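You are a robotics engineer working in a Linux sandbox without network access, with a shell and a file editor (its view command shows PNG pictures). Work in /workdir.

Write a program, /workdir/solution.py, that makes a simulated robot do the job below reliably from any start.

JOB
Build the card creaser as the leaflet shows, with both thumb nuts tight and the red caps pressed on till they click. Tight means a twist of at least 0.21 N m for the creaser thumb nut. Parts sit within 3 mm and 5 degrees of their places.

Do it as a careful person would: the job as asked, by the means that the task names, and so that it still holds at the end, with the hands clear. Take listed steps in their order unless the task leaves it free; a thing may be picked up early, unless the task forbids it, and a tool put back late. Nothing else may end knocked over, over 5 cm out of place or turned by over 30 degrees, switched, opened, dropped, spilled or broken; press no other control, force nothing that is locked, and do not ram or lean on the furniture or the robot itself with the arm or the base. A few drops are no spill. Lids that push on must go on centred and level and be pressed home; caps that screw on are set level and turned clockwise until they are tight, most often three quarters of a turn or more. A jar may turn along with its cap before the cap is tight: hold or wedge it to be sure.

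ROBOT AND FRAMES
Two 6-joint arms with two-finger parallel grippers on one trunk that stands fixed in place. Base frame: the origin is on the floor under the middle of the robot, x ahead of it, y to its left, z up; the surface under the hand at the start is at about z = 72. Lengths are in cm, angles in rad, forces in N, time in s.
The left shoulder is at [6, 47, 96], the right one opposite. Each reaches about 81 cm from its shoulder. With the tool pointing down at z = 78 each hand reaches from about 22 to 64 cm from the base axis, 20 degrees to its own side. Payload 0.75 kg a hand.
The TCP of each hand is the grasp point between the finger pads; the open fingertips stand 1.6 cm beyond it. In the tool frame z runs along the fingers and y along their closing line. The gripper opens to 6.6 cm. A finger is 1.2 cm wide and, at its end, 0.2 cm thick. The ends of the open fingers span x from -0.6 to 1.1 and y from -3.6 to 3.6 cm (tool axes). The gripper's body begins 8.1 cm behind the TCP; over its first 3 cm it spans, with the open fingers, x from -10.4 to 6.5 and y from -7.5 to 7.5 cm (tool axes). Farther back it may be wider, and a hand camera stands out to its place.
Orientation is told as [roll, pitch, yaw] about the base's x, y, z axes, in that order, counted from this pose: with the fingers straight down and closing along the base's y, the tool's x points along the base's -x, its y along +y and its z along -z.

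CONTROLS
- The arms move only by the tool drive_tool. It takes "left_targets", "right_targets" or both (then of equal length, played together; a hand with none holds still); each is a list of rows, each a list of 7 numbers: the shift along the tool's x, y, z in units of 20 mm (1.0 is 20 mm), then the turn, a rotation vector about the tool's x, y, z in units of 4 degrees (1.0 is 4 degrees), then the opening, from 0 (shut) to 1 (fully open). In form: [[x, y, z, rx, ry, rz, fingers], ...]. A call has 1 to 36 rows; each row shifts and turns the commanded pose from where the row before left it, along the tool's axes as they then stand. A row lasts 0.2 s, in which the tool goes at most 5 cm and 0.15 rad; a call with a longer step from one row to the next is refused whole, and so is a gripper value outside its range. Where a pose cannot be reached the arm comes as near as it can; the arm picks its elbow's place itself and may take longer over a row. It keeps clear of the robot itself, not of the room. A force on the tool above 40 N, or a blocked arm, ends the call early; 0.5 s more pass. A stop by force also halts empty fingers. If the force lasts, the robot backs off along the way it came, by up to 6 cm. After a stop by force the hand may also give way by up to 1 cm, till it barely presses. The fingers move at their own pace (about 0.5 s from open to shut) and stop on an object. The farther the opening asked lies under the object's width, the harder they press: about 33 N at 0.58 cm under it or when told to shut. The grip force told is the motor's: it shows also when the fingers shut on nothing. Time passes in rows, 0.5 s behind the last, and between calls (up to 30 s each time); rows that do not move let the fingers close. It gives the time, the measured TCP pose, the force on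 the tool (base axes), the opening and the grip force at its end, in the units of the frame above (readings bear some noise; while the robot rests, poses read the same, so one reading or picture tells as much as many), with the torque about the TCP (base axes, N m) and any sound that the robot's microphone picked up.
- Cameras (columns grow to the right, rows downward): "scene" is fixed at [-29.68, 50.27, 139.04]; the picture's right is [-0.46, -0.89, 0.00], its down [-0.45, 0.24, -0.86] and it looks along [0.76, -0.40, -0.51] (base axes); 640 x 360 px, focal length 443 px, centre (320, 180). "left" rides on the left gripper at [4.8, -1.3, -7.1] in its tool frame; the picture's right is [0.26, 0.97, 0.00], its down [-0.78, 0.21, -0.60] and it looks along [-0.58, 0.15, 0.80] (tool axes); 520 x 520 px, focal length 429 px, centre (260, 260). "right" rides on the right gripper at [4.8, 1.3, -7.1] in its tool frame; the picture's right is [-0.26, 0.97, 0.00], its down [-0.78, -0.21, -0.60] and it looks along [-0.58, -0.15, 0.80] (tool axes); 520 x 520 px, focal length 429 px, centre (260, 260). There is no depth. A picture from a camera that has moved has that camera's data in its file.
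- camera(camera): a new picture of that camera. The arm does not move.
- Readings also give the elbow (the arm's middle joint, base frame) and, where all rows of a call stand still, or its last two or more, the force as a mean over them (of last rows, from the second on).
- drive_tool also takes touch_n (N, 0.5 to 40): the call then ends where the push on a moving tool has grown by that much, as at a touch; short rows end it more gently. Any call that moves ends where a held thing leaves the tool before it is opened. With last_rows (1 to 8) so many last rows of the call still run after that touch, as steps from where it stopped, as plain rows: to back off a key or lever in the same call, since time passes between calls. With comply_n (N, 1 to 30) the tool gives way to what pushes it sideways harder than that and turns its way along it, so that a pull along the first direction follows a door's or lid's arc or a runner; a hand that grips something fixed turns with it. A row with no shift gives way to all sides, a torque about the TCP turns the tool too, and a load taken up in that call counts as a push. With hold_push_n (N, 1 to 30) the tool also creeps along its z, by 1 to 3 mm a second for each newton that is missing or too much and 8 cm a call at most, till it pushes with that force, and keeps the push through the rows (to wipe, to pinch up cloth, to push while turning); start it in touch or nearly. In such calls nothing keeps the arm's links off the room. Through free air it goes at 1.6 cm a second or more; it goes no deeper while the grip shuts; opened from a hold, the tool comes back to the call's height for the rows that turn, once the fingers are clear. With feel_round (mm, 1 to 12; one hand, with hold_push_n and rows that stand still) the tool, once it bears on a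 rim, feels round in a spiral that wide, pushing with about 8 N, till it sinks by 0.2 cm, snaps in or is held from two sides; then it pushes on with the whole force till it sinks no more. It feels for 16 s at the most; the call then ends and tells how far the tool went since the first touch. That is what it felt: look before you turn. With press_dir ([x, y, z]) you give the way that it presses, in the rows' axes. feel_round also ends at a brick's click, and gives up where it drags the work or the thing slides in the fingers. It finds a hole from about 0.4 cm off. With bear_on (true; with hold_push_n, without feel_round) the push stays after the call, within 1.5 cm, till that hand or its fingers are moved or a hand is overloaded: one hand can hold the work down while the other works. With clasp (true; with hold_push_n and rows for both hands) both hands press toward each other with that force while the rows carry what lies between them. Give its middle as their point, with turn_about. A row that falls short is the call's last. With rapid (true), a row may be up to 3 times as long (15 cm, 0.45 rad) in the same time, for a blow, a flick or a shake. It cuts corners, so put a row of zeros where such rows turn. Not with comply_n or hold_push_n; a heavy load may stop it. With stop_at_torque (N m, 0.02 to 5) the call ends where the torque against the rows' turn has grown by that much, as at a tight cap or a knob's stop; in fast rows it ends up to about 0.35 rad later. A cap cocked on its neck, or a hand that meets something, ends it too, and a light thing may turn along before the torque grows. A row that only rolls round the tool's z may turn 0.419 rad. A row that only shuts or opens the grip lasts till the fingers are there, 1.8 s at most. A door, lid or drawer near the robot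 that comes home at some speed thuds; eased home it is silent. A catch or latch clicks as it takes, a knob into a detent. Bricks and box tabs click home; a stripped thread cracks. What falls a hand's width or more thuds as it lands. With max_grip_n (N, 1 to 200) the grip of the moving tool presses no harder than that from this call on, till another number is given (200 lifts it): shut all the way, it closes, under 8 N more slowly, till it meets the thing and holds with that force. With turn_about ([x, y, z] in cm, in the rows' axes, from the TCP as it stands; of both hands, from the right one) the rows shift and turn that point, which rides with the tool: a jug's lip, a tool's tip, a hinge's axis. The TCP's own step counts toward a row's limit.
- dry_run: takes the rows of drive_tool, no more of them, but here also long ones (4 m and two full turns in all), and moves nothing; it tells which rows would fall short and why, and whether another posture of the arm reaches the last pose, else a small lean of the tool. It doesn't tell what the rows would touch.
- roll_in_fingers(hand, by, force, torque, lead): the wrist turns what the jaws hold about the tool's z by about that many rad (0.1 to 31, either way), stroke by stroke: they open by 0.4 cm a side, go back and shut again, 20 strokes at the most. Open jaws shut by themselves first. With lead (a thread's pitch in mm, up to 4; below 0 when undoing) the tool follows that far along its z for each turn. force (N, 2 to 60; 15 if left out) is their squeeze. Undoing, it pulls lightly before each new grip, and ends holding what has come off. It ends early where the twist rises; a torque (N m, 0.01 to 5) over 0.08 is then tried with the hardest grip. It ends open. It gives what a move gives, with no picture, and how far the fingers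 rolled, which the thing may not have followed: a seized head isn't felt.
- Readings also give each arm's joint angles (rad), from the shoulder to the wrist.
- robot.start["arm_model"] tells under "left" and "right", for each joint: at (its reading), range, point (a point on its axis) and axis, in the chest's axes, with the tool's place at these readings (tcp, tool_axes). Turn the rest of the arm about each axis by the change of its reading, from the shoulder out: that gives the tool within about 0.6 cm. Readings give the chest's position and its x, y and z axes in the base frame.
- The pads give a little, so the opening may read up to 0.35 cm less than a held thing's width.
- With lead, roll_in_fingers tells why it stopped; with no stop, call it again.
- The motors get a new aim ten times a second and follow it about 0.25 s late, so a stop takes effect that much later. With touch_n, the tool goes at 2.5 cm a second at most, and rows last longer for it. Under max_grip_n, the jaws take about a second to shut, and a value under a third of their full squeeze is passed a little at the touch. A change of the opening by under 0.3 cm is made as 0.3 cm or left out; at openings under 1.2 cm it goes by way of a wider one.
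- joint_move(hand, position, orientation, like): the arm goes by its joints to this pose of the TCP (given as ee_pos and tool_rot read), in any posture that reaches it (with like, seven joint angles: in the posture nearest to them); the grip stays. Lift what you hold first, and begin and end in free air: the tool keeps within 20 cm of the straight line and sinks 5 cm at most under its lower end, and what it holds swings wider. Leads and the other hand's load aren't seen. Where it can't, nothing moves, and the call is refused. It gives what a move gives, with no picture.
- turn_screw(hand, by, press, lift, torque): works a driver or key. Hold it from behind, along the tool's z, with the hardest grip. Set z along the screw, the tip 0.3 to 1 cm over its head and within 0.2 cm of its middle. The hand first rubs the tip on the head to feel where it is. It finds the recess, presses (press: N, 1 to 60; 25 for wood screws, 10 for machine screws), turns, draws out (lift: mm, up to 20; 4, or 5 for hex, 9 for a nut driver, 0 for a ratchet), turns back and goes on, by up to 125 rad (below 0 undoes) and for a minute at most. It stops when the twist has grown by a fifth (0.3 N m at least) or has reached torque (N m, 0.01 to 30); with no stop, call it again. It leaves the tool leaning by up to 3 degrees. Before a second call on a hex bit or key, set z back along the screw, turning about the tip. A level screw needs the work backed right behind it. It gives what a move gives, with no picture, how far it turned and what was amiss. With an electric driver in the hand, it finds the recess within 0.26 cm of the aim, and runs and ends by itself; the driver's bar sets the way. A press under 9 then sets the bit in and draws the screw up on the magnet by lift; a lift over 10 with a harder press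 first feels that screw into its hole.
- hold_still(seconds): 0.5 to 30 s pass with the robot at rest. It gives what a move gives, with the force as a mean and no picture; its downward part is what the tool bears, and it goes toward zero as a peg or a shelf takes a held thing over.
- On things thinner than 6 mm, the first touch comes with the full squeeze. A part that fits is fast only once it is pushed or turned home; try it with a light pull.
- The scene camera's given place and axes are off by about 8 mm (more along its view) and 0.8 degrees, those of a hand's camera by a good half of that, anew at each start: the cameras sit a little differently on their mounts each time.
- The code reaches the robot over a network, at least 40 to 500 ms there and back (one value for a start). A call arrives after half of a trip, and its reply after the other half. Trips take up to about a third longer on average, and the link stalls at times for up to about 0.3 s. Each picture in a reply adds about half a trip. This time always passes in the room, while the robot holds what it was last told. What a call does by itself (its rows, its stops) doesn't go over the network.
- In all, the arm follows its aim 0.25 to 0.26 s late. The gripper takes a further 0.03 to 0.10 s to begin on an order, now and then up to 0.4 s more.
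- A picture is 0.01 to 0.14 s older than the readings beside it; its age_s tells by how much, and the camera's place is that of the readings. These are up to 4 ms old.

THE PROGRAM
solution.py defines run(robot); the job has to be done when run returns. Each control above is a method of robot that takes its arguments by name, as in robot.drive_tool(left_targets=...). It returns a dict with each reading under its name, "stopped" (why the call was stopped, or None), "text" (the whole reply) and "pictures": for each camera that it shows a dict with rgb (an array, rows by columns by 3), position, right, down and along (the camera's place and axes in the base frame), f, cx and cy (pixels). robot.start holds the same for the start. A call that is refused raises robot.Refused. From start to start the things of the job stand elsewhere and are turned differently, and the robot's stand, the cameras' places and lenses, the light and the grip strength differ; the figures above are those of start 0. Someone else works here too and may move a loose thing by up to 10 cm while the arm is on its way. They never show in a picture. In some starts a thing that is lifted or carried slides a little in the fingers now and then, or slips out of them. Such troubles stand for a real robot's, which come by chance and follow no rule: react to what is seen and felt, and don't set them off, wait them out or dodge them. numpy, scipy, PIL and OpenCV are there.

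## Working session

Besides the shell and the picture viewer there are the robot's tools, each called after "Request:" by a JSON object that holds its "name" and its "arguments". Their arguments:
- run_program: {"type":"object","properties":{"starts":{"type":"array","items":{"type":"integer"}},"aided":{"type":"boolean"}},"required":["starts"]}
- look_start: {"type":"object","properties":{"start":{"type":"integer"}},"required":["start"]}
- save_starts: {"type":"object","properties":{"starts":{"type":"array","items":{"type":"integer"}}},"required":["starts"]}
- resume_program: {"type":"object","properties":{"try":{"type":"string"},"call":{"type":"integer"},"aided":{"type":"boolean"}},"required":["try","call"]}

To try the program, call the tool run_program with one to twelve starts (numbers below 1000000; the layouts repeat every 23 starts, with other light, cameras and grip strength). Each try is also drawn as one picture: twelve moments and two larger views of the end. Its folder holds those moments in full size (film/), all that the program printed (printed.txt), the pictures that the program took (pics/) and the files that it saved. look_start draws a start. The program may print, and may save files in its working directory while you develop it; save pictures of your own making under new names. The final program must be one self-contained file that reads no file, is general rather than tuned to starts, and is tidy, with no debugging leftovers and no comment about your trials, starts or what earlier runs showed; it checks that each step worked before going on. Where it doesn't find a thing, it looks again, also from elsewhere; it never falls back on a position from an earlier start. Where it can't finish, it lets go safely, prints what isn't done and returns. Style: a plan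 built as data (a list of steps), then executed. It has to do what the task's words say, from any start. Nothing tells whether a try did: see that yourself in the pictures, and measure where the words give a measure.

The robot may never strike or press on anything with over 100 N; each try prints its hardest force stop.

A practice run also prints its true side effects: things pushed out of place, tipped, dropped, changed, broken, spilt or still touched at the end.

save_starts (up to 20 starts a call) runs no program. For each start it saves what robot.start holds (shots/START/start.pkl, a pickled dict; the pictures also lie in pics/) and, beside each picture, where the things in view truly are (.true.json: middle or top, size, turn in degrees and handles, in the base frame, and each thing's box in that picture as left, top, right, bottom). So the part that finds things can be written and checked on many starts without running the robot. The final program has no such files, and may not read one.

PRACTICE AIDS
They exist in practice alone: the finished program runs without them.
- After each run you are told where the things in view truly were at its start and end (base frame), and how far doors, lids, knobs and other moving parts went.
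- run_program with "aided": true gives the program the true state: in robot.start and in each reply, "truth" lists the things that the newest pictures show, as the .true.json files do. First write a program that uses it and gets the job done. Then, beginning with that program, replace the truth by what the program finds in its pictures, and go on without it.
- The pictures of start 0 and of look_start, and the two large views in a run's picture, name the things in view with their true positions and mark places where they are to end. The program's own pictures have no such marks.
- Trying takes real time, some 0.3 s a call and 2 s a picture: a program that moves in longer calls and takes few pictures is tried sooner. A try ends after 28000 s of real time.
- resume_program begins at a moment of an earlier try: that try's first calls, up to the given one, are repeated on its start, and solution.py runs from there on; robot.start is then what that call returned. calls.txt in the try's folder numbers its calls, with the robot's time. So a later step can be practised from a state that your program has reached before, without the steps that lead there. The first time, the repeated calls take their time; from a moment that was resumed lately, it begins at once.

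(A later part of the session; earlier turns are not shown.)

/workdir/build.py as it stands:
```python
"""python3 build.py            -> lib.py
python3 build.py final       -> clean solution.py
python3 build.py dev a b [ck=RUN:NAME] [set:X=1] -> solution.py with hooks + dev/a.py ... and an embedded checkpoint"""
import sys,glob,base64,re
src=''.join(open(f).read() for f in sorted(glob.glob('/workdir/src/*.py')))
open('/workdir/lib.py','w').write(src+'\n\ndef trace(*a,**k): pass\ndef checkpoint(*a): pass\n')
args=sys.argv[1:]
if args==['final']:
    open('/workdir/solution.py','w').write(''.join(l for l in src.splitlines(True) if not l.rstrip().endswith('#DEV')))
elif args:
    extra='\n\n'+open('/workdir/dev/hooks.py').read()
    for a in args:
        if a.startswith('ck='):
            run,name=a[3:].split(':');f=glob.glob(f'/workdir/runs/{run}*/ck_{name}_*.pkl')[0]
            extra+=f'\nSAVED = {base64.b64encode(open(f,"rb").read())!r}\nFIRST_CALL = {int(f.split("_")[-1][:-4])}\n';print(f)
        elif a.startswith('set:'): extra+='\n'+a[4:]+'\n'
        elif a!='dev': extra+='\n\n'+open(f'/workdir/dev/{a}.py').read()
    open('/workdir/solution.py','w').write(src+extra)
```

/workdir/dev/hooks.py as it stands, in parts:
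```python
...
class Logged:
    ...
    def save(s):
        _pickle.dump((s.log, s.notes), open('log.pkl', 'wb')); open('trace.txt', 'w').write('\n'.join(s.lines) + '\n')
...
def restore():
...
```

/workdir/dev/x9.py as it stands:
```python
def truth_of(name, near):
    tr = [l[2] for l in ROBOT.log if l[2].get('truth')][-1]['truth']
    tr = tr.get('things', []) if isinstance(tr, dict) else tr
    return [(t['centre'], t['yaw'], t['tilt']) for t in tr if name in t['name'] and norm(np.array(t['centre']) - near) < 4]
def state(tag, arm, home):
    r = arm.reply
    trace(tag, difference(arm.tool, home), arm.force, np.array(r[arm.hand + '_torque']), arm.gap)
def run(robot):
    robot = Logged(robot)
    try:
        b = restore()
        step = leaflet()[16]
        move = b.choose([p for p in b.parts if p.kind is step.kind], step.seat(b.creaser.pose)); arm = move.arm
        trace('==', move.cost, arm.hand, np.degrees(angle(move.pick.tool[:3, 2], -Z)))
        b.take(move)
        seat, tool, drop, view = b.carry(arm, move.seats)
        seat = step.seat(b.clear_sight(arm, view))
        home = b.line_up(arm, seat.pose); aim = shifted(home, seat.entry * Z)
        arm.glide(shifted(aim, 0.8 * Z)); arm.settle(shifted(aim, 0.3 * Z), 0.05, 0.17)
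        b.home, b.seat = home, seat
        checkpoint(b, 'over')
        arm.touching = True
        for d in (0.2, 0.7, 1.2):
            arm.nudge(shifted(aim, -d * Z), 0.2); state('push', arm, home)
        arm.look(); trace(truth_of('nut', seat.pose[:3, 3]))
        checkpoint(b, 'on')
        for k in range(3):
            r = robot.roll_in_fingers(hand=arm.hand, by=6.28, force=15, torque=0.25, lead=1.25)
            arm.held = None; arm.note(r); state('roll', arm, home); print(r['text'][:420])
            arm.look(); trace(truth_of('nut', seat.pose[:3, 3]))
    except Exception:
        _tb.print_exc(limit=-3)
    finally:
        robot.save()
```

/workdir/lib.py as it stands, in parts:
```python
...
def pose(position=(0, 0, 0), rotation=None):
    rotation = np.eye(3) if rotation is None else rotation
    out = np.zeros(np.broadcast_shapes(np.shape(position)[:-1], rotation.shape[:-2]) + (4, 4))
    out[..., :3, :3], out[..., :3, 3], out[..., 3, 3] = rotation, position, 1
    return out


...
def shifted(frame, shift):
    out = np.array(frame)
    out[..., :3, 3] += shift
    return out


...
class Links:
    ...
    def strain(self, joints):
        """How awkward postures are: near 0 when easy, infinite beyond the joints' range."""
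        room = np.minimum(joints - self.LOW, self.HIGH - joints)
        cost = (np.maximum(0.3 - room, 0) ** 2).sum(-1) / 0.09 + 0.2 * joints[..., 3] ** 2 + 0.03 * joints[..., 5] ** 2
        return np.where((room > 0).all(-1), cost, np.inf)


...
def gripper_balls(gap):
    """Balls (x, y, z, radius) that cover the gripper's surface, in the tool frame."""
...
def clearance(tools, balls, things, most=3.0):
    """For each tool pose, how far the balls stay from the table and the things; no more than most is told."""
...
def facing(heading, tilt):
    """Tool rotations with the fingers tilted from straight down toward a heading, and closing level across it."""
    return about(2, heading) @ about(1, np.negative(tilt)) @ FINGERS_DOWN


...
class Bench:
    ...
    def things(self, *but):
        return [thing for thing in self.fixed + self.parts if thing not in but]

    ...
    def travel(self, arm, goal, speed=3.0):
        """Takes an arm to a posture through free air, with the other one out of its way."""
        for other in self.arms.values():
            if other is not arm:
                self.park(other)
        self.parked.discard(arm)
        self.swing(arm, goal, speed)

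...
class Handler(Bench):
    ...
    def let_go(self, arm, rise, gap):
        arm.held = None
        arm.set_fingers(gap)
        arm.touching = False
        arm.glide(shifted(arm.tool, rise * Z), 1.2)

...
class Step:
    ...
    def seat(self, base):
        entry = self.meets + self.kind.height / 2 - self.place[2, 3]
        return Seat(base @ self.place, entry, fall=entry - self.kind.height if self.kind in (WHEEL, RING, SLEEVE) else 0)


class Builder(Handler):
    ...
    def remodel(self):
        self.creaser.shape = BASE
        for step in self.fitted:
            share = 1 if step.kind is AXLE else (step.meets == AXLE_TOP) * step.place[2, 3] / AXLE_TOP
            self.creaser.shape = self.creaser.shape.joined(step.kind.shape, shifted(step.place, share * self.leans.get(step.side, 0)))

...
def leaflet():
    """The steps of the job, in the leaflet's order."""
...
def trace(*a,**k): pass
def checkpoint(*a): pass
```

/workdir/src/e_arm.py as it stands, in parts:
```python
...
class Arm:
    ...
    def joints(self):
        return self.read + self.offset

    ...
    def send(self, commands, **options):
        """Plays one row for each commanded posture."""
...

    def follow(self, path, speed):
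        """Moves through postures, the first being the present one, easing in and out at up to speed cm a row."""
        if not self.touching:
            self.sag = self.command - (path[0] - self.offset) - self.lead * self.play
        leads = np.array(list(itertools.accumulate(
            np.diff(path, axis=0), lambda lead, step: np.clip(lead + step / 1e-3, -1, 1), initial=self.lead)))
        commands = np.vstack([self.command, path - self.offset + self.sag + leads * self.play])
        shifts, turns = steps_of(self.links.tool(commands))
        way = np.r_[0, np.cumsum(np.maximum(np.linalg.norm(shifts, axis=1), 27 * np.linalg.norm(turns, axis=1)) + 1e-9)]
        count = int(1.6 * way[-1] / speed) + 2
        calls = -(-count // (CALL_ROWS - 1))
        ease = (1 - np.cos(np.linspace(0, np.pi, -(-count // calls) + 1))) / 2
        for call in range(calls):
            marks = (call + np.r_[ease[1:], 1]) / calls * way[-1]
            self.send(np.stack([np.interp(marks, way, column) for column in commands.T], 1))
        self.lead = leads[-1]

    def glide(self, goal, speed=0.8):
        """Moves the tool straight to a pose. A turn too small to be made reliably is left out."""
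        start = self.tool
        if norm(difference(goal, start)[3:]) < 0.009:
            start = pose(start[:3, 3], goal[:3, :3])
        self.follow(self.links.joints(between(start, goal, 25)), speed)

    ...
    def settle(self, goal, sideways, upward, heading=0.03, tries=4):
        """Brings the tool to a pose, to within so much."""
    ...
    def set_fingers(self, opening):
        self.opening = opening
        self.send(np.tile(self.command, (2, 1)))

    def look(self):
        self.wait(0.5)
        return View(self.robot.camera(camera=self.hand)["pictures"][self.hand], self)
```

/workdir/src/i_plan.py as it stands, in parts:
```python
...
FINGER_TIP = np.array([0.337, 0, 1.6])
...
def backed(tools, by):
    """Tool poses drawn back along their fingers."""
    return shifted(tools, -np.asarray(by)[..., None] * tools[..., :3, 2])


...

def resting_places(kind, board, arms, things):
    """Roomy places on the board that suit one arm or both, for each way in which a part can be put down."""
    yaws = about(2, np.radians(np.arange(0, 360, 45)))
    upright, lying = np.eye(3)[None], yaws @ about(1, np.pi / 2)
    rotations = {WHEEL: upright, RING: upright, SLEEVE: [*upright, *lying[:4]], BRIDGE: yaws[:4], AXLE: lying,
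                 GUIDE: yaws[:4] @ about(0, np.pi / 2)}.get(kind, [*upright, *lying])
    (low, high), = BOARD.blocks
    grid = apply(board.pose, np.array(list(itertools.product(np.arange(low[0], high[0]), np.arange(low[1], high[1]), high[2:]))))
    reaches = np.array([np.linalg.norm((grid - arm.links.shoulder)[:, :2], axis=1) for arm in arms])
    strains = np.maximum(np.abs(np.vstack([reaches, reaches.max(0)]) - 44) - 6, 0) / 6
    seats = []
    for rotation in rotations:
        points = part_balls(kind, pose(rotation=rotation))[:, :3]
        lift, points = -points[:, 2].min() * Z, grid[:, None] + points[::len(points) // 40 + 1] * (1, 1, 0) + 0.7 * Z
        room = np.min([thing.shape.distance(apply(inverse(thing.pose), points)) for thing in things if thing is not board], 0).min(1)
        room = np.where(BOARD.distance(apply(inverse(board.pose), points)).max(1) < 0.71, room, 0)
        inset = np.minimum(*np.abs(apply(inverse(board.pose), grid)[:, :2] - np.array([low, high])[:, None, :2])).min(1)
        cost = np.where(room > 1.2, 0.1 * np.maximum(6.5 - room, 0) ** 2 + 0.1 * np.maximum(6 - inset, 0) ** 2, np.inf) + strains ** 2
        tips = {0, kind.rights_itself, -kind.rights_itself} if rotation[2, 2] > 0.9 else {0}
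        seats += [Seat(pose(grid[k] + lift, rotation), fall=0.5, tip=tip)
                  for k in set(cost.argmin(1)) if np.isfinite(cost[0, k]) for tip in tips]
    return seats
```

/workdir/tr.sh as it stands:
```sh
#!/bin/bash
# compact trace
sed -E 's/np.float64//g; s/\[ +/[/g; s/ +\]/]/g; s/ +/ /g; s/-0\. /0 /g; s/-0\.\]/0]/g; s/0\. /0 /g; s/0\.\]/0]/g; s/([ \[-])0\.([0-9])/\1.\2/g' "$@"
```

View /workdir/v/a.png

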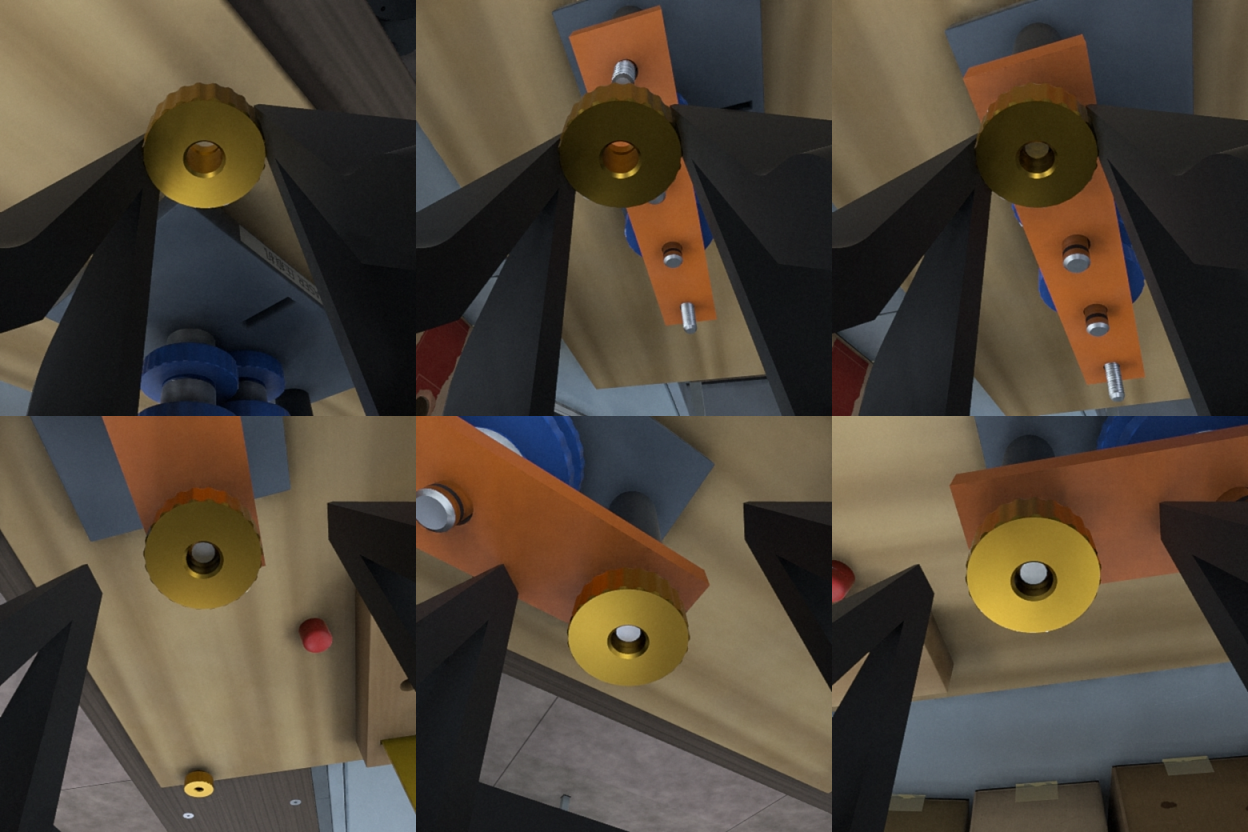

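```bash
cd /workdir && python3 - <<'E'
def sub(f,a,b):
    s=open(f).read();assert a in s,(f,a);open(f,'w').write(s.replace(a,b))
f='src/e_arm.py'
sub(f,'def follow(self, path, speed):','def follow(self, path, speed, **options):')
sub(f,'''            self.send(np.stack([np.interp(marks, way, column) for column in commands.T], 1))
''','''            self.send(np.stack([np.interp(marks, way, column) for column in commands.T], 1), **options)
            if self.reply["stopped"]:
                return
''')
sub('src/i_plan.py','def resting_places(','''def widest_stroke(links, hub, gap, things):
    """The cost and the tool poses of the best clockwise sweep of the fingertips round an upright axis through the hub."""
    strokes, headings = [(np.inf, None)], np.radians(np.arange(360, -360, -5))
    for lean in np.radians([0, 12, 20, 28, 36, 44]):
        tools = pose(hub, facing(headings, lean)) @ pose((-0.15, 0, -FINGER_TIP[2]))
        good = np.isfinite(links.strain(links.joints(tools))) & np.isfinite(links.strain(links.joints(backed(tools, 3))))
        good &= np.abs(links.joints(tools)[:, 5]) < 2.6
        good[good] = clearance(tools[good], gripper_balls(gap), things, 1) > 0.1
        for run in np.split(np.arange(len(good)), np.flatnonzero(~good)):
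            if len(run) > 8 and run[0] > 0 and run[-1] < len(good) - 1:
                strokes.append((3 * lean + 20 / len(run), tools[run[1:]]))
    return min(strokes, key=lambda stroke: stroke[0])


def resting_places(''')
s=open('dev/x9.py').read()
open('dev/x10.py','w').write(s[:s.index('def run')]+'''def run(robot):
    robot = Logged(robot)
    try:
        b = restore(); arm = b.arms['right']; nut = arm.held
        b.let_go(arm, 2.5, 4.0); b.parts.remove(nut)
        hub = b.seat.pose[:3, 3] - 0.35 * Z
        cost, tools = widest_stroke(arm.links, hub, 4.0, b.things())
        trace('stroke', cost, len(tools))
        b.travel(arm, arm.links.joints(backed(tools[0], 3)))
        arm.glide(tools[0])
        for k in range(10):
            arm.settle(tools[0], 0.08, 0.15)
            arm.set_fingers(0); state('shut', arm, tools[0])
            checkpoint(b, f's{k}')
            arm.touching = True
            path = arm.links.joints(shifted(tools, -np.linspace(0, 0.2, len(tools))[:, None] * Z))
            arm.follow(path, 3.8, stop_at_torque=0.3)
            stopped = arm.reply['stopped']
            at = np.abs(path[:, 5] - arm.joints[5]).argmin()
            state(f'turned {at}', arm, tools[at])
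            if stopped:
                for j in range(8):
                    c = arm.command + (path[-1] - path[0]) / abs(path[-1, 5] - path[0, 5]) * 0.015
                    arm.send(np.array([c, c, c])); trace('twist', (arm.command - arm.read)[5] * 1000, arm.read[5] * 1000, np.array(arm.reply['right_torque']))
                arm.send(np.array([arm.read] * 3))
            arm.set_fingers(4.0); arm.touching = False
            arm.look(); trace(truth_of('nut', hub))
            if stopped: break
            arm.follow(np.vstack([arm.joints, arm.links.joints(tools[:at][::-1])]), 3.8)
        arm.glide(backed(arm.tool, 4)); b.fitted.append(leaflet()[16]); b.remodel()
        checkpoint(b, 'end')
    except Exception:
        _tb.print_exc(limit=-3)
    finally:
        robot.save()
''')
E
python3 build.py dev x10 ck=033_start9:on
```

```text
/workdir/runs/033_start9/ck_on_822.pkl
```

Request:
{"name": "resume_program", "arguments": {"try": "033_start9", "call": 822, "aided": true}}

```text
start 9: the program ran to its end; ended at 2319 s after 100 calls; force stops 0; side effects: none; picture: runs/034_start9/film.png
truly, at the start (base frame, cm): steel axle middle [51.0, -26.5, 79.0], turned -90.0 degrees; steel axle middle [51.0, -32.5, 79.0], turned -90.0 degrees; creasing wheel middle [30.3, 18.9, 73.9], turned -1.0 degrees; spacer ring middle [30.4, 2.6, 73.9], turned -100.0 degrees; creasing wheel middle [28.5, -4.0, 73.9], turned 85.0 degrees; spacer ring middle [56.4, 10.2, 73.9], turned -163.0 degrees; creasing wheel middle [43.2, 6.4, 73.9], turned -170.0 degrees; spacer ring middle [42.8, 16.6, 73.9], turned 118.0 degrees; creasing wheel middle [41.1, 22.7, 73.9], turned 8.0 degrees; spacer ring middle [56.8, 23.5, 73.9], turned -169.0 degrees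; creasing wheel middle [50.2, 21.0, 73.9], turned 111.0 degrees; spacer ring middle [56.8, -3.9, 73.9], turned 160.0 degrees; post sleeve middle [30.0, -12.5, 76.8], turned 82.0 degrees; post sleeve middle [61.4, -10.1, 73.1], turned -86.0 degrees; bridge plate middle [51.5, -9.0, 73.7], turned -90.0 degrees; feed guide middle [51.0, -39.0, 77.8], turned -90.0 degrees
truly, at the end (base frame, cm): creasing wheel middle [41.1, -5.3, 78.5], turned 161.0 degrees; creasing wheel middle [41.1, -5.3, 75.7], turned 123.0 degrees; creasing wheel middle [41.4, -9.7, 79.9], turned -132.0 degrees; creasing wheel middle [41.4, -9.7, 77.1], turned 104.0 degrees; creasing wheel middle [41.0, -5.3, 81.3], turned 118.0 degrees; post sleeve middle [40.6, 0.0, 78.6], turned 101.0 degrees; post sleeve middle [41.8, -14.9, 78.6], turned 162.0 degrees; bridge plate middle [41.2, -7.4, 82.6], turned -86.0 degrees; feed guide middle [51.3, -38.7, 77.8], turned -90.0 degrees; creaser thumb nut middle [41.9, -14.9, 83.9], turned 170.0 degrees; creaser thumb nut middle [32.6, -44.1, 74.0], turned -40.0 degrees; axle cap middle [45.5, -27.8, 74.1], turned -51.0 degrees; creaser base middle [39.6, -7.6, 79.0], turned -85.0 degrees; plywood fitting board middle [42.7, -7.6, 72.6], turned -90.0 degrees; beech axle block middle [51.3, -32.7, 74.6], turned -90.0 degrees; foil-lined carton top front flap middle [73.3, -20.5, 90.5], turned to -35.2 degrees (shut 90.0, open 0.0)
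truly, parts that move: foil-lined carton top front flap turns from 90 (shut) to 0 (open) degrees: -35.2 at the start, -35.2 to -35.2 on the way, -35.2 at the end
```

```bash
cd /workdir && ./tr.sh runs/034*/trace.txt | cut -c1-150; ls runs/034*/ | grep ck
```

```text
824 1976s stroke .33 60
828 1989s shut [0 -.08 -.07 .01 0 0] [-1.5 -2.2 3.] [.02 -.17 .02] 2.90
830 2006s turned 59 [.08 -.16 -.19 0 0 0] [2.9 1.6 -1.1] [-.1 -.01 .06] 2.88
833 2009s [([40.5, -15.5, 84.6], -102.0, 0)]
837 2026s shut [.03 -.05 -.07 0 0 0] [3.7 3.3 -.3] [-.2 -.05 -.03] 2.84
839 2040s turned 59 [.06 -.13 -.21 0 0 .01] [4.7 2.2 -.1] [-.05 .07 .09] 2.84
842 2043s [([40.5, -15.5, 84.4], -34.0, 0)]
845 2059s shut [.04 -.06 .06 0 0 0] [2.6 3.6 -.2] [-.18 -.02 .03] 2.83
847 2073s turned 59 [.08 -.12 -.04 0 0 0] [1.5 .6 .5] [-.06 .07 .06] 2.83
850 2076s [([40.5, -15.5, 84.3], 31.0, 0)]
855 2095s shut [.01 -.07 .01 -.01 -.01 0] [.5 .5 1.1] [.02 .03 -.01] 2.86
857 2110s turned 59 [.06 -.13 -.1 0 0 .01] [-1. -1. .1] [.07 -.06 .06] 2.84
860 2112s [([40.5, -15.5, 84.2], 96.0, 0)]
864 2130s shut [-.02 -.07 -.09 0 .01 0] [2.3 2.5 -3.7] [.02 -.16 .02] 2.90
866 2146s turned 59 [.03 -.15 -.18 0 0 0] [1.9 1.5 0] [.12 .18 -.01] 2.90
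869 2148s [([40.5, -15.5, 84.1], 161.0, 0)]
873 2166s shut [.01 -.06 .04 0 0 0] [3. 2.3 1.3] [-.09 .09 -.02] 2.90
875 2181s turned 59 [.07 -.13 -.05 0 .01 .01] [2.8 1.7 -3.] [-.1 -.14 .06] 2.90
878 2184s [([40.5, -15.5, 84.0], -132.0, 0)]
884 2205s shut [.03 -.08 .06 0 -.01 .01] [2.3 2.2 .1] [.02 -.02 -.03] 2.86
886 2220s turned 59 [.06 -.06 -.05 0 0 .01] [4.9 3.7 -3.7] [-.18 .13 .04] 2.86
889 2223s [([40.5, -15.5, 83.9], -65.0, 0)]
896 2246s shut [-.03 -.05 -.01 0 0 .01] [-1.1 -.6 4.1] [.18 .17 0] 2.83
898 2264s turned 59 [.09 .33 -.21 0 -.01 .05] [7.3 5.6 -7.5] [.07 .12 .38] 2.86
901 2268s [([40.4, -15.5, 83.9], 166.0, 0)]
908 2292s shut [.03 -.1 .04 .01 0 .01] [.5 1.1 -.2] [-.27 .06 -.01] 2.90
909 2300s ! drive_tool stopped in row 27 (right hand): the held thing left the tool; the commanded pose is now the measured one []
909 2300s turned 28 [.12 -1.18 .14 -.03 .02 -.01] [-2.1 -1.9 .7] [.11 -.05 -.01] .00
910 2301s twist 12.00 -137.01 [-.1 .08 0]
911 2302s twist 13.00 -123.01 [.09 -.06 -.02]
912 2304s twist 16.00 -111.01 [-.14 .08 0]
913 2305s twist 13.00 -93.01 [.08 -.05 .05]
914 2307s twist 16.00 -81.01 [-.09 .08 .03]
915 2308s twist 10.00 -60.01 [.08 -.07 .03]
916 2310s twist 13.00 -48.01 [-.09 .06 .01]
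917 2311s twist 10.00 -30.01 [-.11 .05 0]
921 2315s [([41.9, -14.9, 83.9], 170.0, 0)]
ck_end_922.pkl
ck_s0_828.pkl
ck_s1_837.pkl
ck_s2_845.pkl
ck_s3_855.pkl
ck_s4_864.pkl
ck_s5_873.pkl
ck_s6_884.pkl
ck_s7_896.pkl
ck_s8_908.pkl
```

```bash
cd /workdir && ls && ls src dev && wc -l src/*.py
```

```text
build.py
dev
dv.py
exp_lib.py
fit0.py
found.pkl
kin.py
lib.py
mont.py
pics
plot.py
runs
shots
shp.py
solution.py
src
start0
sv.py
t1.py
t10.py
t11.py
t12.py
t13.py
t14.py
t15.py
t16.py
t17.py
t18.py
t19.py
t2.py
t20.py
t21.py
t22.py
t23.py
t24.py
t25.py
t26.py
t27.py
t28.py
t29.py
t3.py
t30.py
t31.py
t32.py
t33.py
t34.py
t35.py
t36.py
t37.py
t38.py
t39.py
t4.py
t40.py
t41.py
t42.py
t5.py
t6.py
t7.py
t7b.py
t8.py
tr.sh
truth.pkl
tv.py
v
dev:
ctl.py
hooks.py
survey.py
x1.py
x10.py
x2.py
x3.py
x4.py
x5.py
x6.py
x7.py
x8.py
x9.py

src:
a_geom.py
b_shapes.py
c_parts.py
d_links.py
d_room.py
e_arm.py
f_view.py
g_calibrate.py
h_find.py
i_plan.py
m_bench.py
n_handle.py
p_build.py
  100 src/a_geom.py
  121 src/b_shapes.py
   81 src/c_parts.py
   65 src/d_links.py
   91 src/d_room.py
  144 src/e_arm.py
  146 src/f_view.py
   99 src/g_calibrate.py
  168 src/h_find.py
  164 src/i_plan.py
  126 src/m_bench.py
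  184 src/n_handle.py
  211 src/p_build.py
 1700 total
```

```bash
cd /workdir && cat src/a_geom.py src/b_shapes.py src/c_parts.py
```

```text
"""Builds the card creaser: finds each part with the hand cameras, grips it, and fits it as the leaflet shows.

Lengths are in cm and angles in rad. Poses are 4x4 matrices in the robot's base frame.
"""
import functools
import itertools
from dataclasses import dataclass, field, replace

import cv2
import numpy as np
from scipy.linalg import block_diag
from scipy.spatial.transform import Rotation

X, Y, Z = np.eye(3)
HANDS = ("left", "right")
TABLE_Z, BOARD_Z, PLATE_Z = 72.0, 73.2, 75.0


class Setback(Exception):
    """An attempt went wrong; the step can be tried again."""


# ---------------------------------------------------------------- geometry

def unit(v):
    v = np.asarray(v, float)
    return v / np.maximum(np.linalg.norm(v, axis=-1, keepdims=True), 1e-12)


def norm(v):
    return float(np.linalg.norm(v))


def angle(a, b):
    return float(np.arccos(np.clip(unit(a) @ unit(b), -1, 1)))


def turn(rotvec):
    rotvec = np.asarray(rotvec, float)
    return cv2.Rodrigues(rotvec)[0] if rotvec.ndim == 1 else Rotation.from_rotvec(rotvec).as_matrix()


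def rotvec(matrix):
    return Rotation.from_matrix(matrix).as_rotvec()


def turn_onto(a, b):
    """The smallest rotation that takes direction a to direction b."""
    axis = np.cross(a, b)
    if norm(axis) < 1e-9:
        axis = np.cross(a, X if abs(a[0]) < 0.9 else Y)
    return turn(unit(axis) * angle(a, b))


def pose(position=(0, 0, 0), rotation=None):
    rotation = np.eye(3) if rotation is None else rotation
    out = np.zeros(np.broadcast_shapes(np.shape(position)[:-1], rotation.shape[:-2]) + (4, 4))
    out[..., :3, :3], out[..., :3, 3], out[..., 3, 3] = rotation, position, 1
    return out


def inverse(frame):
    back = np.swapaxes(frame[..., :3, :3], -1, -2)
    return pose(-(back @ frame[..., :3, 3:])[..., 0], back)


def apply(frame, points):
    return points @ frame[:3, :3].T + frame[:3, 3]


def shifted(frame, shift):
    out = np.array(frame)
    out[..., :3, 3] += shift
    return out


def nudged(frame, change):
    """The frame shifted by change[:3] and turned about its own origin by change[3:]."""
    return pose(frame[:3, 3] + change[:3], turn(change[3:6]) @ frame[:3, :3])


def difference(frame, origin):
    return np.r_[frame[:3, 3] - origin[:3, 3], rotvec(frame[:3, :3] @ origin[:3, :3].T)]


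def spun(frame, by):
    """The frame turned about its own z axis."""
    return frame @ pose(rotation=turn(np.multiply.outer(by, Z)))


def solve_robustly(residuals, start, weights, scales, rounds=3):
    """Gauss-Newton in which residuals far beyond their scale lose their say."""
    x = np.array(start, float)
    for _ in range(rounds):
        r = residuals(x)
        jacobian = np.stack([(residuals(x + 1e-5 * e) - r) / 1e-5 for e in np.eye(len(x))], 1)
        w = weights / (1 + (r / scales) ** 2) ** 2
        x -= np.linalg.solve(jacobian.T @ (jacobian * w[:, None]) + 1e-6 * np.eye(len(x)), jacobian.T @ (w * r))
    return x


# ---------------------------------------------------------------- shapes

def segment(a, b, spacing):
    a, b = np.asarray(a, float), np.asarray(b, float)
    count = max(1, int(norm(b - a) / spacing))
    return a + ((np.arange(count) + 0.5) / count)[:, None] * (b - a), np.tile(unit(b - a), (count, 1))


def circle(centre, radius, spacing):
    a = np.linspace(0, 2 * np.pi, max(8, int(2 * np.pi * radius / spacing)), endpoint=False)
    out = np.c_[np.cos(a), np.sin(a), 0 * a]
    return centre + radius * out, np.cross(Z, out)


@dataclass
class Shape:
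    """A rigid thing as it stands in the finished creaser.

    turned: (x, y, profile) of each round body; a profile lists (radius, z, is the rim sharp) from foot to top
    blocks: (low corner, high corner) of each box
    holes: (x, y, z, radius) of each hole's mouth
    lines: further straight edges
    """
    turned: list = field(default_factory=list)
    blocks: list = field(default_factory=list)
    holes: list = field(default_factory=list)
    lines: list = field(default_factory=list)

    def __post_init__(self):
        self.drums = [(x, y, min(a[0], b[0]), a[1], b[1]) for x, y, profile in self.turned
                      for a, b in zip(profile, profile[1:]) if b[1] > a[1]]
        bodies = [np.vstack([circle(np.array([x, y, z]), r, r / 4)[0] for r, z, _ in profile])
                  for x, y, profile in self.turned]
        bodies += [np.array(list(itertools.product(*zip(low, high)))) for low, high in self.blocks]
        self.bodies, self.corners = bodies, np.vstack(bodies)
        self.half = np.abs(self.corners).max(0)

    def joined(self, other, place):
        """This shape with another one standing upright at a place on it."""
        x, y, z = place[:3, 3]
        blocks = [np.sort(apply(place, np.array(block)), 0) for block in other.blocks]
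        turned = [(x, y, [(r, z + height, is_sharp) for r, height, is_sharp in profile]) for _, _, profile in other.turned]
        return Shape(self.turned + turned, self.blocks + blocks, self.holes, self.lines)

    def edges(self, eye, spacing):
        """Points and tangents of the edges that show from an eye (own frame), and which of them rim a hole."""
        found = [segment(a, b, spacing) for a, b in self.lines]
        for low, high in self.blocks:
            corners = np.array(list(itertools.product(*zip(low, high))))
            found += [segment(corners[i], corners[i | bit], spacing) for i in range(8) for bit in (1, 2, 4)
                      if not i & bit]
        for x, y, profile in self.turned:
            found += self.round_edges(np.array([x, y, 0.0]), profile, eye, spacing)
        plain = sum(len(points) for points, _ in found)
        found += [circle(np.array([x, y, z]), r, spacing) for x, y, z, r in self.holes]
        points, tangents = np.vstack([e[0] for e in found]), np.vstack([e[1] for e in found])
        seen = ~self.hides(points, eye)
        return points[seen], tangents[seen], (np.arange(len(points)) >= plain)[seen]

    @staticmethod
    def round_edges(foot, profile, eye, spacing):
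        outline = np.array([(0, profile[0][1])] + [p[:2] for p in profile] + [(0, profile[-1][1])])
        normals = unit(np.diff(outline, axis=0)[:, ::-1] * [1, -1])
        sight, found = eye - foot, []
        for k, (r, z, sharp) in enumerate(profile):
            points, tangents = circle(foot + z * Z, r, spacing)
            if not sharp:
                out = (points - foot)[:, :2] / r
                facing = [n[0] * (out @ sight[:2] - r) + n[1] * (sight[2] - z) > 0 for n in normals[k:k + 2]]
                points, tangents = points[facing[0] != facing[1]], tangents[facing[0] != facing[1]]
            found.append((points, tangents))
        for (r0, z0), (r1, z1), n in zip(outline[1:], outline[2:], normals[1:]):
            cosine = (r0 - n[1] / n[0] * (sight[2] - z0)) / max(norm(sight[:2]), 1e-9) if n[0] > 0.1 else 2
            for side in (1, -1) if abs(cosine) < 1 else ():
                a = np.arctan2(sight[1], sight[0]) + side * np.arccos(cosine)
                out = np.array([np.cos(a), np.sin(a), 0])
                found.append(segment(foot + r0 * out + z0 * Z, foot + r1 * out + z1 * Z, spacing))
        return found

    def may_hide(self, points, eye):
        """A quick test: does the shape come near the lines of sight to the points at all?"""
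        middle = points.mean(0)
        nearest = middle + np.clip(-middle @ (eye - middle) / norm(eye - middle) ** 2, 0, 1) * (eye - middle)
        return norm(nearest) < norm(self.half) + np.linalg.norm(points - middle, axis=1).max()

    def hides(self, points, eye, skin=0.02):
        """Which of the points lie behind the shape as seen from the eye (own frame)."""
        way = eye - points
        way = np.where(np.abs(way) < 1e-9, 1e-9, way)
        hidden = np.zeros(len(points), bool)
        for low, high in self.blocks:
            a, b = (np.add(low, skin) - points) / way, (np.subtract(high, skin) - points) / way
            hidden |= np.maximum(np.minimum(a, b).max(1), 0) < np.minimum(np.maximum(a, b).min(1), 1)
        flat = (way[:, :2] ** 2).sum(1)
        for x, y, r, z0, z1 in self.drums:
            off = points[:, :2] - (x, y)
            middle = -(off * way[:, :2]).sum(1) / flat
            half = np.sqrt(np.maximum(middle ** 2 - ((off ** 2).sum(1) - (r - skin) ** 2) / flat, 0))
            a, b = (z0 + skin - points[:, 2]) / way[:, 2], (z1 - skin - points[:, 2]) / way[:, 2]
            hidden |= (np.maximum(np.maximum(middle - half, np.minimum(a, b)), 0)
                       < np.minimum(np.minimum(middle + half, np.maximum(a, b)), 1))
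        return hidden

    def distance(self, points):
        """Distance of points (own frame) from the solid; below zero inside it."""
        gaps = [np.abs(points - np.add(low, high) / 2) - np.subtract(high, low) / 2 for low, high in self.blocks]
        for x, y, profile in self.turned:
            z0, z1 = profile[0][1], profile[-1][1]
            gaps.append(np.stack([np.hypot(points[..., 0] - x, points[..., 1] - y) - max(p[0] for p in profile),
                                  np.abs(points[..., 2] - (z0 + z1) / 2) - (z1 - z0) / 2], -1))
        return np.min([np.linalg.norm(np.maximum(g, 0), axis=-1) + np.minimum(g.max(-1), 0) for g in gaps], 0)


def round_shape(profile, bore=0.0, ends=(0, -1)):
    return Shape(turned=[(0, 0, profile)], holes=[(0, 0, profile[end][1], bore) for end in ends if bore])


def block_shape(half, holes=()):
    return Shape(blocks=[(np.negative(half), np.array(half))],
                 holes=[(x, 0, side * half[2], r) for x, r in holes for side in (1, -1)])


# ---------------------------------------------------------------- the things of the job

AXLE_Y, POST_Y, POST_TOP = 2.2, 7.5, 9.85
SLOT = np.array([-4.78, -1.205])


def outline(low, high):
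    corners = [(low[0], low[1], 0), (low[0], high[1], 0), (high[0], high[1], 0), (high[0], low[1], 0)]
    return list(zip(corners, corners[1:] + corners[:1]))


BASE = Shape(blocks=[((-7.18, -9.48, -1.55), (3.96, 9.48, 0))],
             turned=[(0, y, [(0.39, 0, False), (0.39, POST_TOP - 0.2, False), (0.295, POST_TOP, True)])
                     for y in (POST_Y, -POST_Y)],
             holes=[(0, y, 0, 0.58) for y in (AXLE_Y, -AXLE_Y)],
             lines=outline(SLOT - (1.715, 0.296), SLOT + (1.715, 0.296)))
BOARD = Shape(blocks=[((-13.2, -38.0, TABLE_Z - PLATE_Z), (16.8, 38.0, BOARD_Z - PLATE_Z))])


@dataclass(eq=False)
class Kind:
    """A sort of part.

    tones: its colours, each as a middle and a spread in the logs of brightness, red/green and green/blue,
    all counted from the colour of the base
    holds: the points (x, z) at which it may be gripped, the best first; the fingers close along its y
    rights_itself: the lean from which it settles upright when it is let go
    """
    name: str
    count: int
    shape: Shape
    tones: list
    holds: tuple = ((0, 0), (0, 0.3))
    rights_itself: float = 0.0
    reversible: bool = True

    @property
    def width(self):
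        return 2 * self.shape.half[1]

    @property
    def height(self):
        return 2 * self.shape.half[2]

    @property
    def spins(self):
        """The turns about its axis that leave it looking the same."""
        return np.radians(np.arange(0, 360, 15 if self.shape.turned else 180))


def sharp(*profile):
    return [(r, z, True) for r, z in profile]


AXLE = Kind("axle", 2, round_shape(sharp((0.5, -5.25), (0.5, 4.56), (0.5, 4.84), (0.5, 5.05), (0.33, 5.25))),
            [], holds=((0, 0), (0, 2)), reversible=False)
WHEEL = Kind("wheel", 5, round_shape(sharp((1.32, -0.7), (1.32, -0.49), (2.57, -0.49), (2.57, 0.49), (1.32, 0.49),
                                           (1.32, 0.7)), 0.52),
             [((-0.1, -0.42, -0.45), (0.6, 0.17, 0.15))], rights_itself=0.55)
RING = Kind("ring", 5, round_shape(sharp((1.4, -0.66), (1.4, 0.66)), 0.52),
            [((0.72, 0.1, 0.12), (0.35, 0.06, 0.06))], rights_itself=0.7)
SLEEVE = Kind("sleeve", 2, round_shape(sharp((1.19, -3.52), (1.19, 3.52)), 0.43),
              [((-0.8, 0.05, 0.04), (0.45, 0.06, 0.07)), ((-1.15, 0.22, 0.26), (0.3, 0.09, 0.1))], holds=((0, 1.2), (0, 2.4)))
BRIDGE = Kind("bridge", 1, block_shape((9.2, 1.7, 0.49), [(-POST_Y, 0.42), (-AXLE_Y, 0.52), (AXLE_Y, 0.52), (POST_Y, 0.42)]),
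              [((-0.05, 0.7, 0.78), (0.5, 0.13, 0.25))], holds=((0, 0.25), (2, 0.25), (-2, 0.25), (4, 0.25), (-4, 0.25)))
CAP = Kind("cap", 2, round_shape([(0.97, -0.85, True), (0.97, 0.6, False), (0.9, 0.78, False), (0.72, 0.85, False)], 0.5, (0,)),
           [((-0.2, 1.25, 0.12), (0.5, 0.3, 0.16))], rights_itself=0.36, reversible=False)
NUT = Kind("nut", 2, round_shape(sharp((0.8, -0.8), (0.8, -0.3), (1.46, -0.3), (1.46, 0.8)), 0.46),
           [((-0.2, 0.36, 1.1), (0.7, 0.13, 0.3))], holds=((0, 0.2), (0, 0.45)), rights_itself=0.36, reversible=False)
GUIDE = Kind("guide", 1, block_shape((1.6, 0.25, 4.0)), [((0.1, 0.22, 1.2), (0.6, 0.1, 0.3))], holds=((0, 1), (0, 2.5)))
PEG = Kind("axle tip", 2, round_shape([(0.5, -1.0, False), *sharp((0.5, 0.31), (0.5, 0.59), (0.5, 0.8), (0.33, 1.0))]), [],
           holds=((0, 0),), reversible=False)
LOOSE_KINDS = (WHEEL, RING, BRIDGE, CAP, NUT, SLEEVE)

RACK_TOP = 76.0
GUIDE_IN_RACK, AXLES_IN_RACK = np.array([0, -6.5, 1.8]), np.array([(0, 6.0, 3.05), (0, 0, 3.05)])
RACK = Shape(blocks=[((-2.77, -9.9, BOARD_Z - RACK_TOP), (2.77, 8.95, 0))])
FULL_RACK = Shape(blocks=RACK.blocks + [(GUIDE_IN_RACK - GUIDE.shape.half, GUIDE_IN_RACK + GUIDE.shape.half)],
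                  turned=[(x, y, [(0.5, 0, False), (0.5, z + 5.05, True)]) for x, y, z in AXLES_IN_RACK])
```

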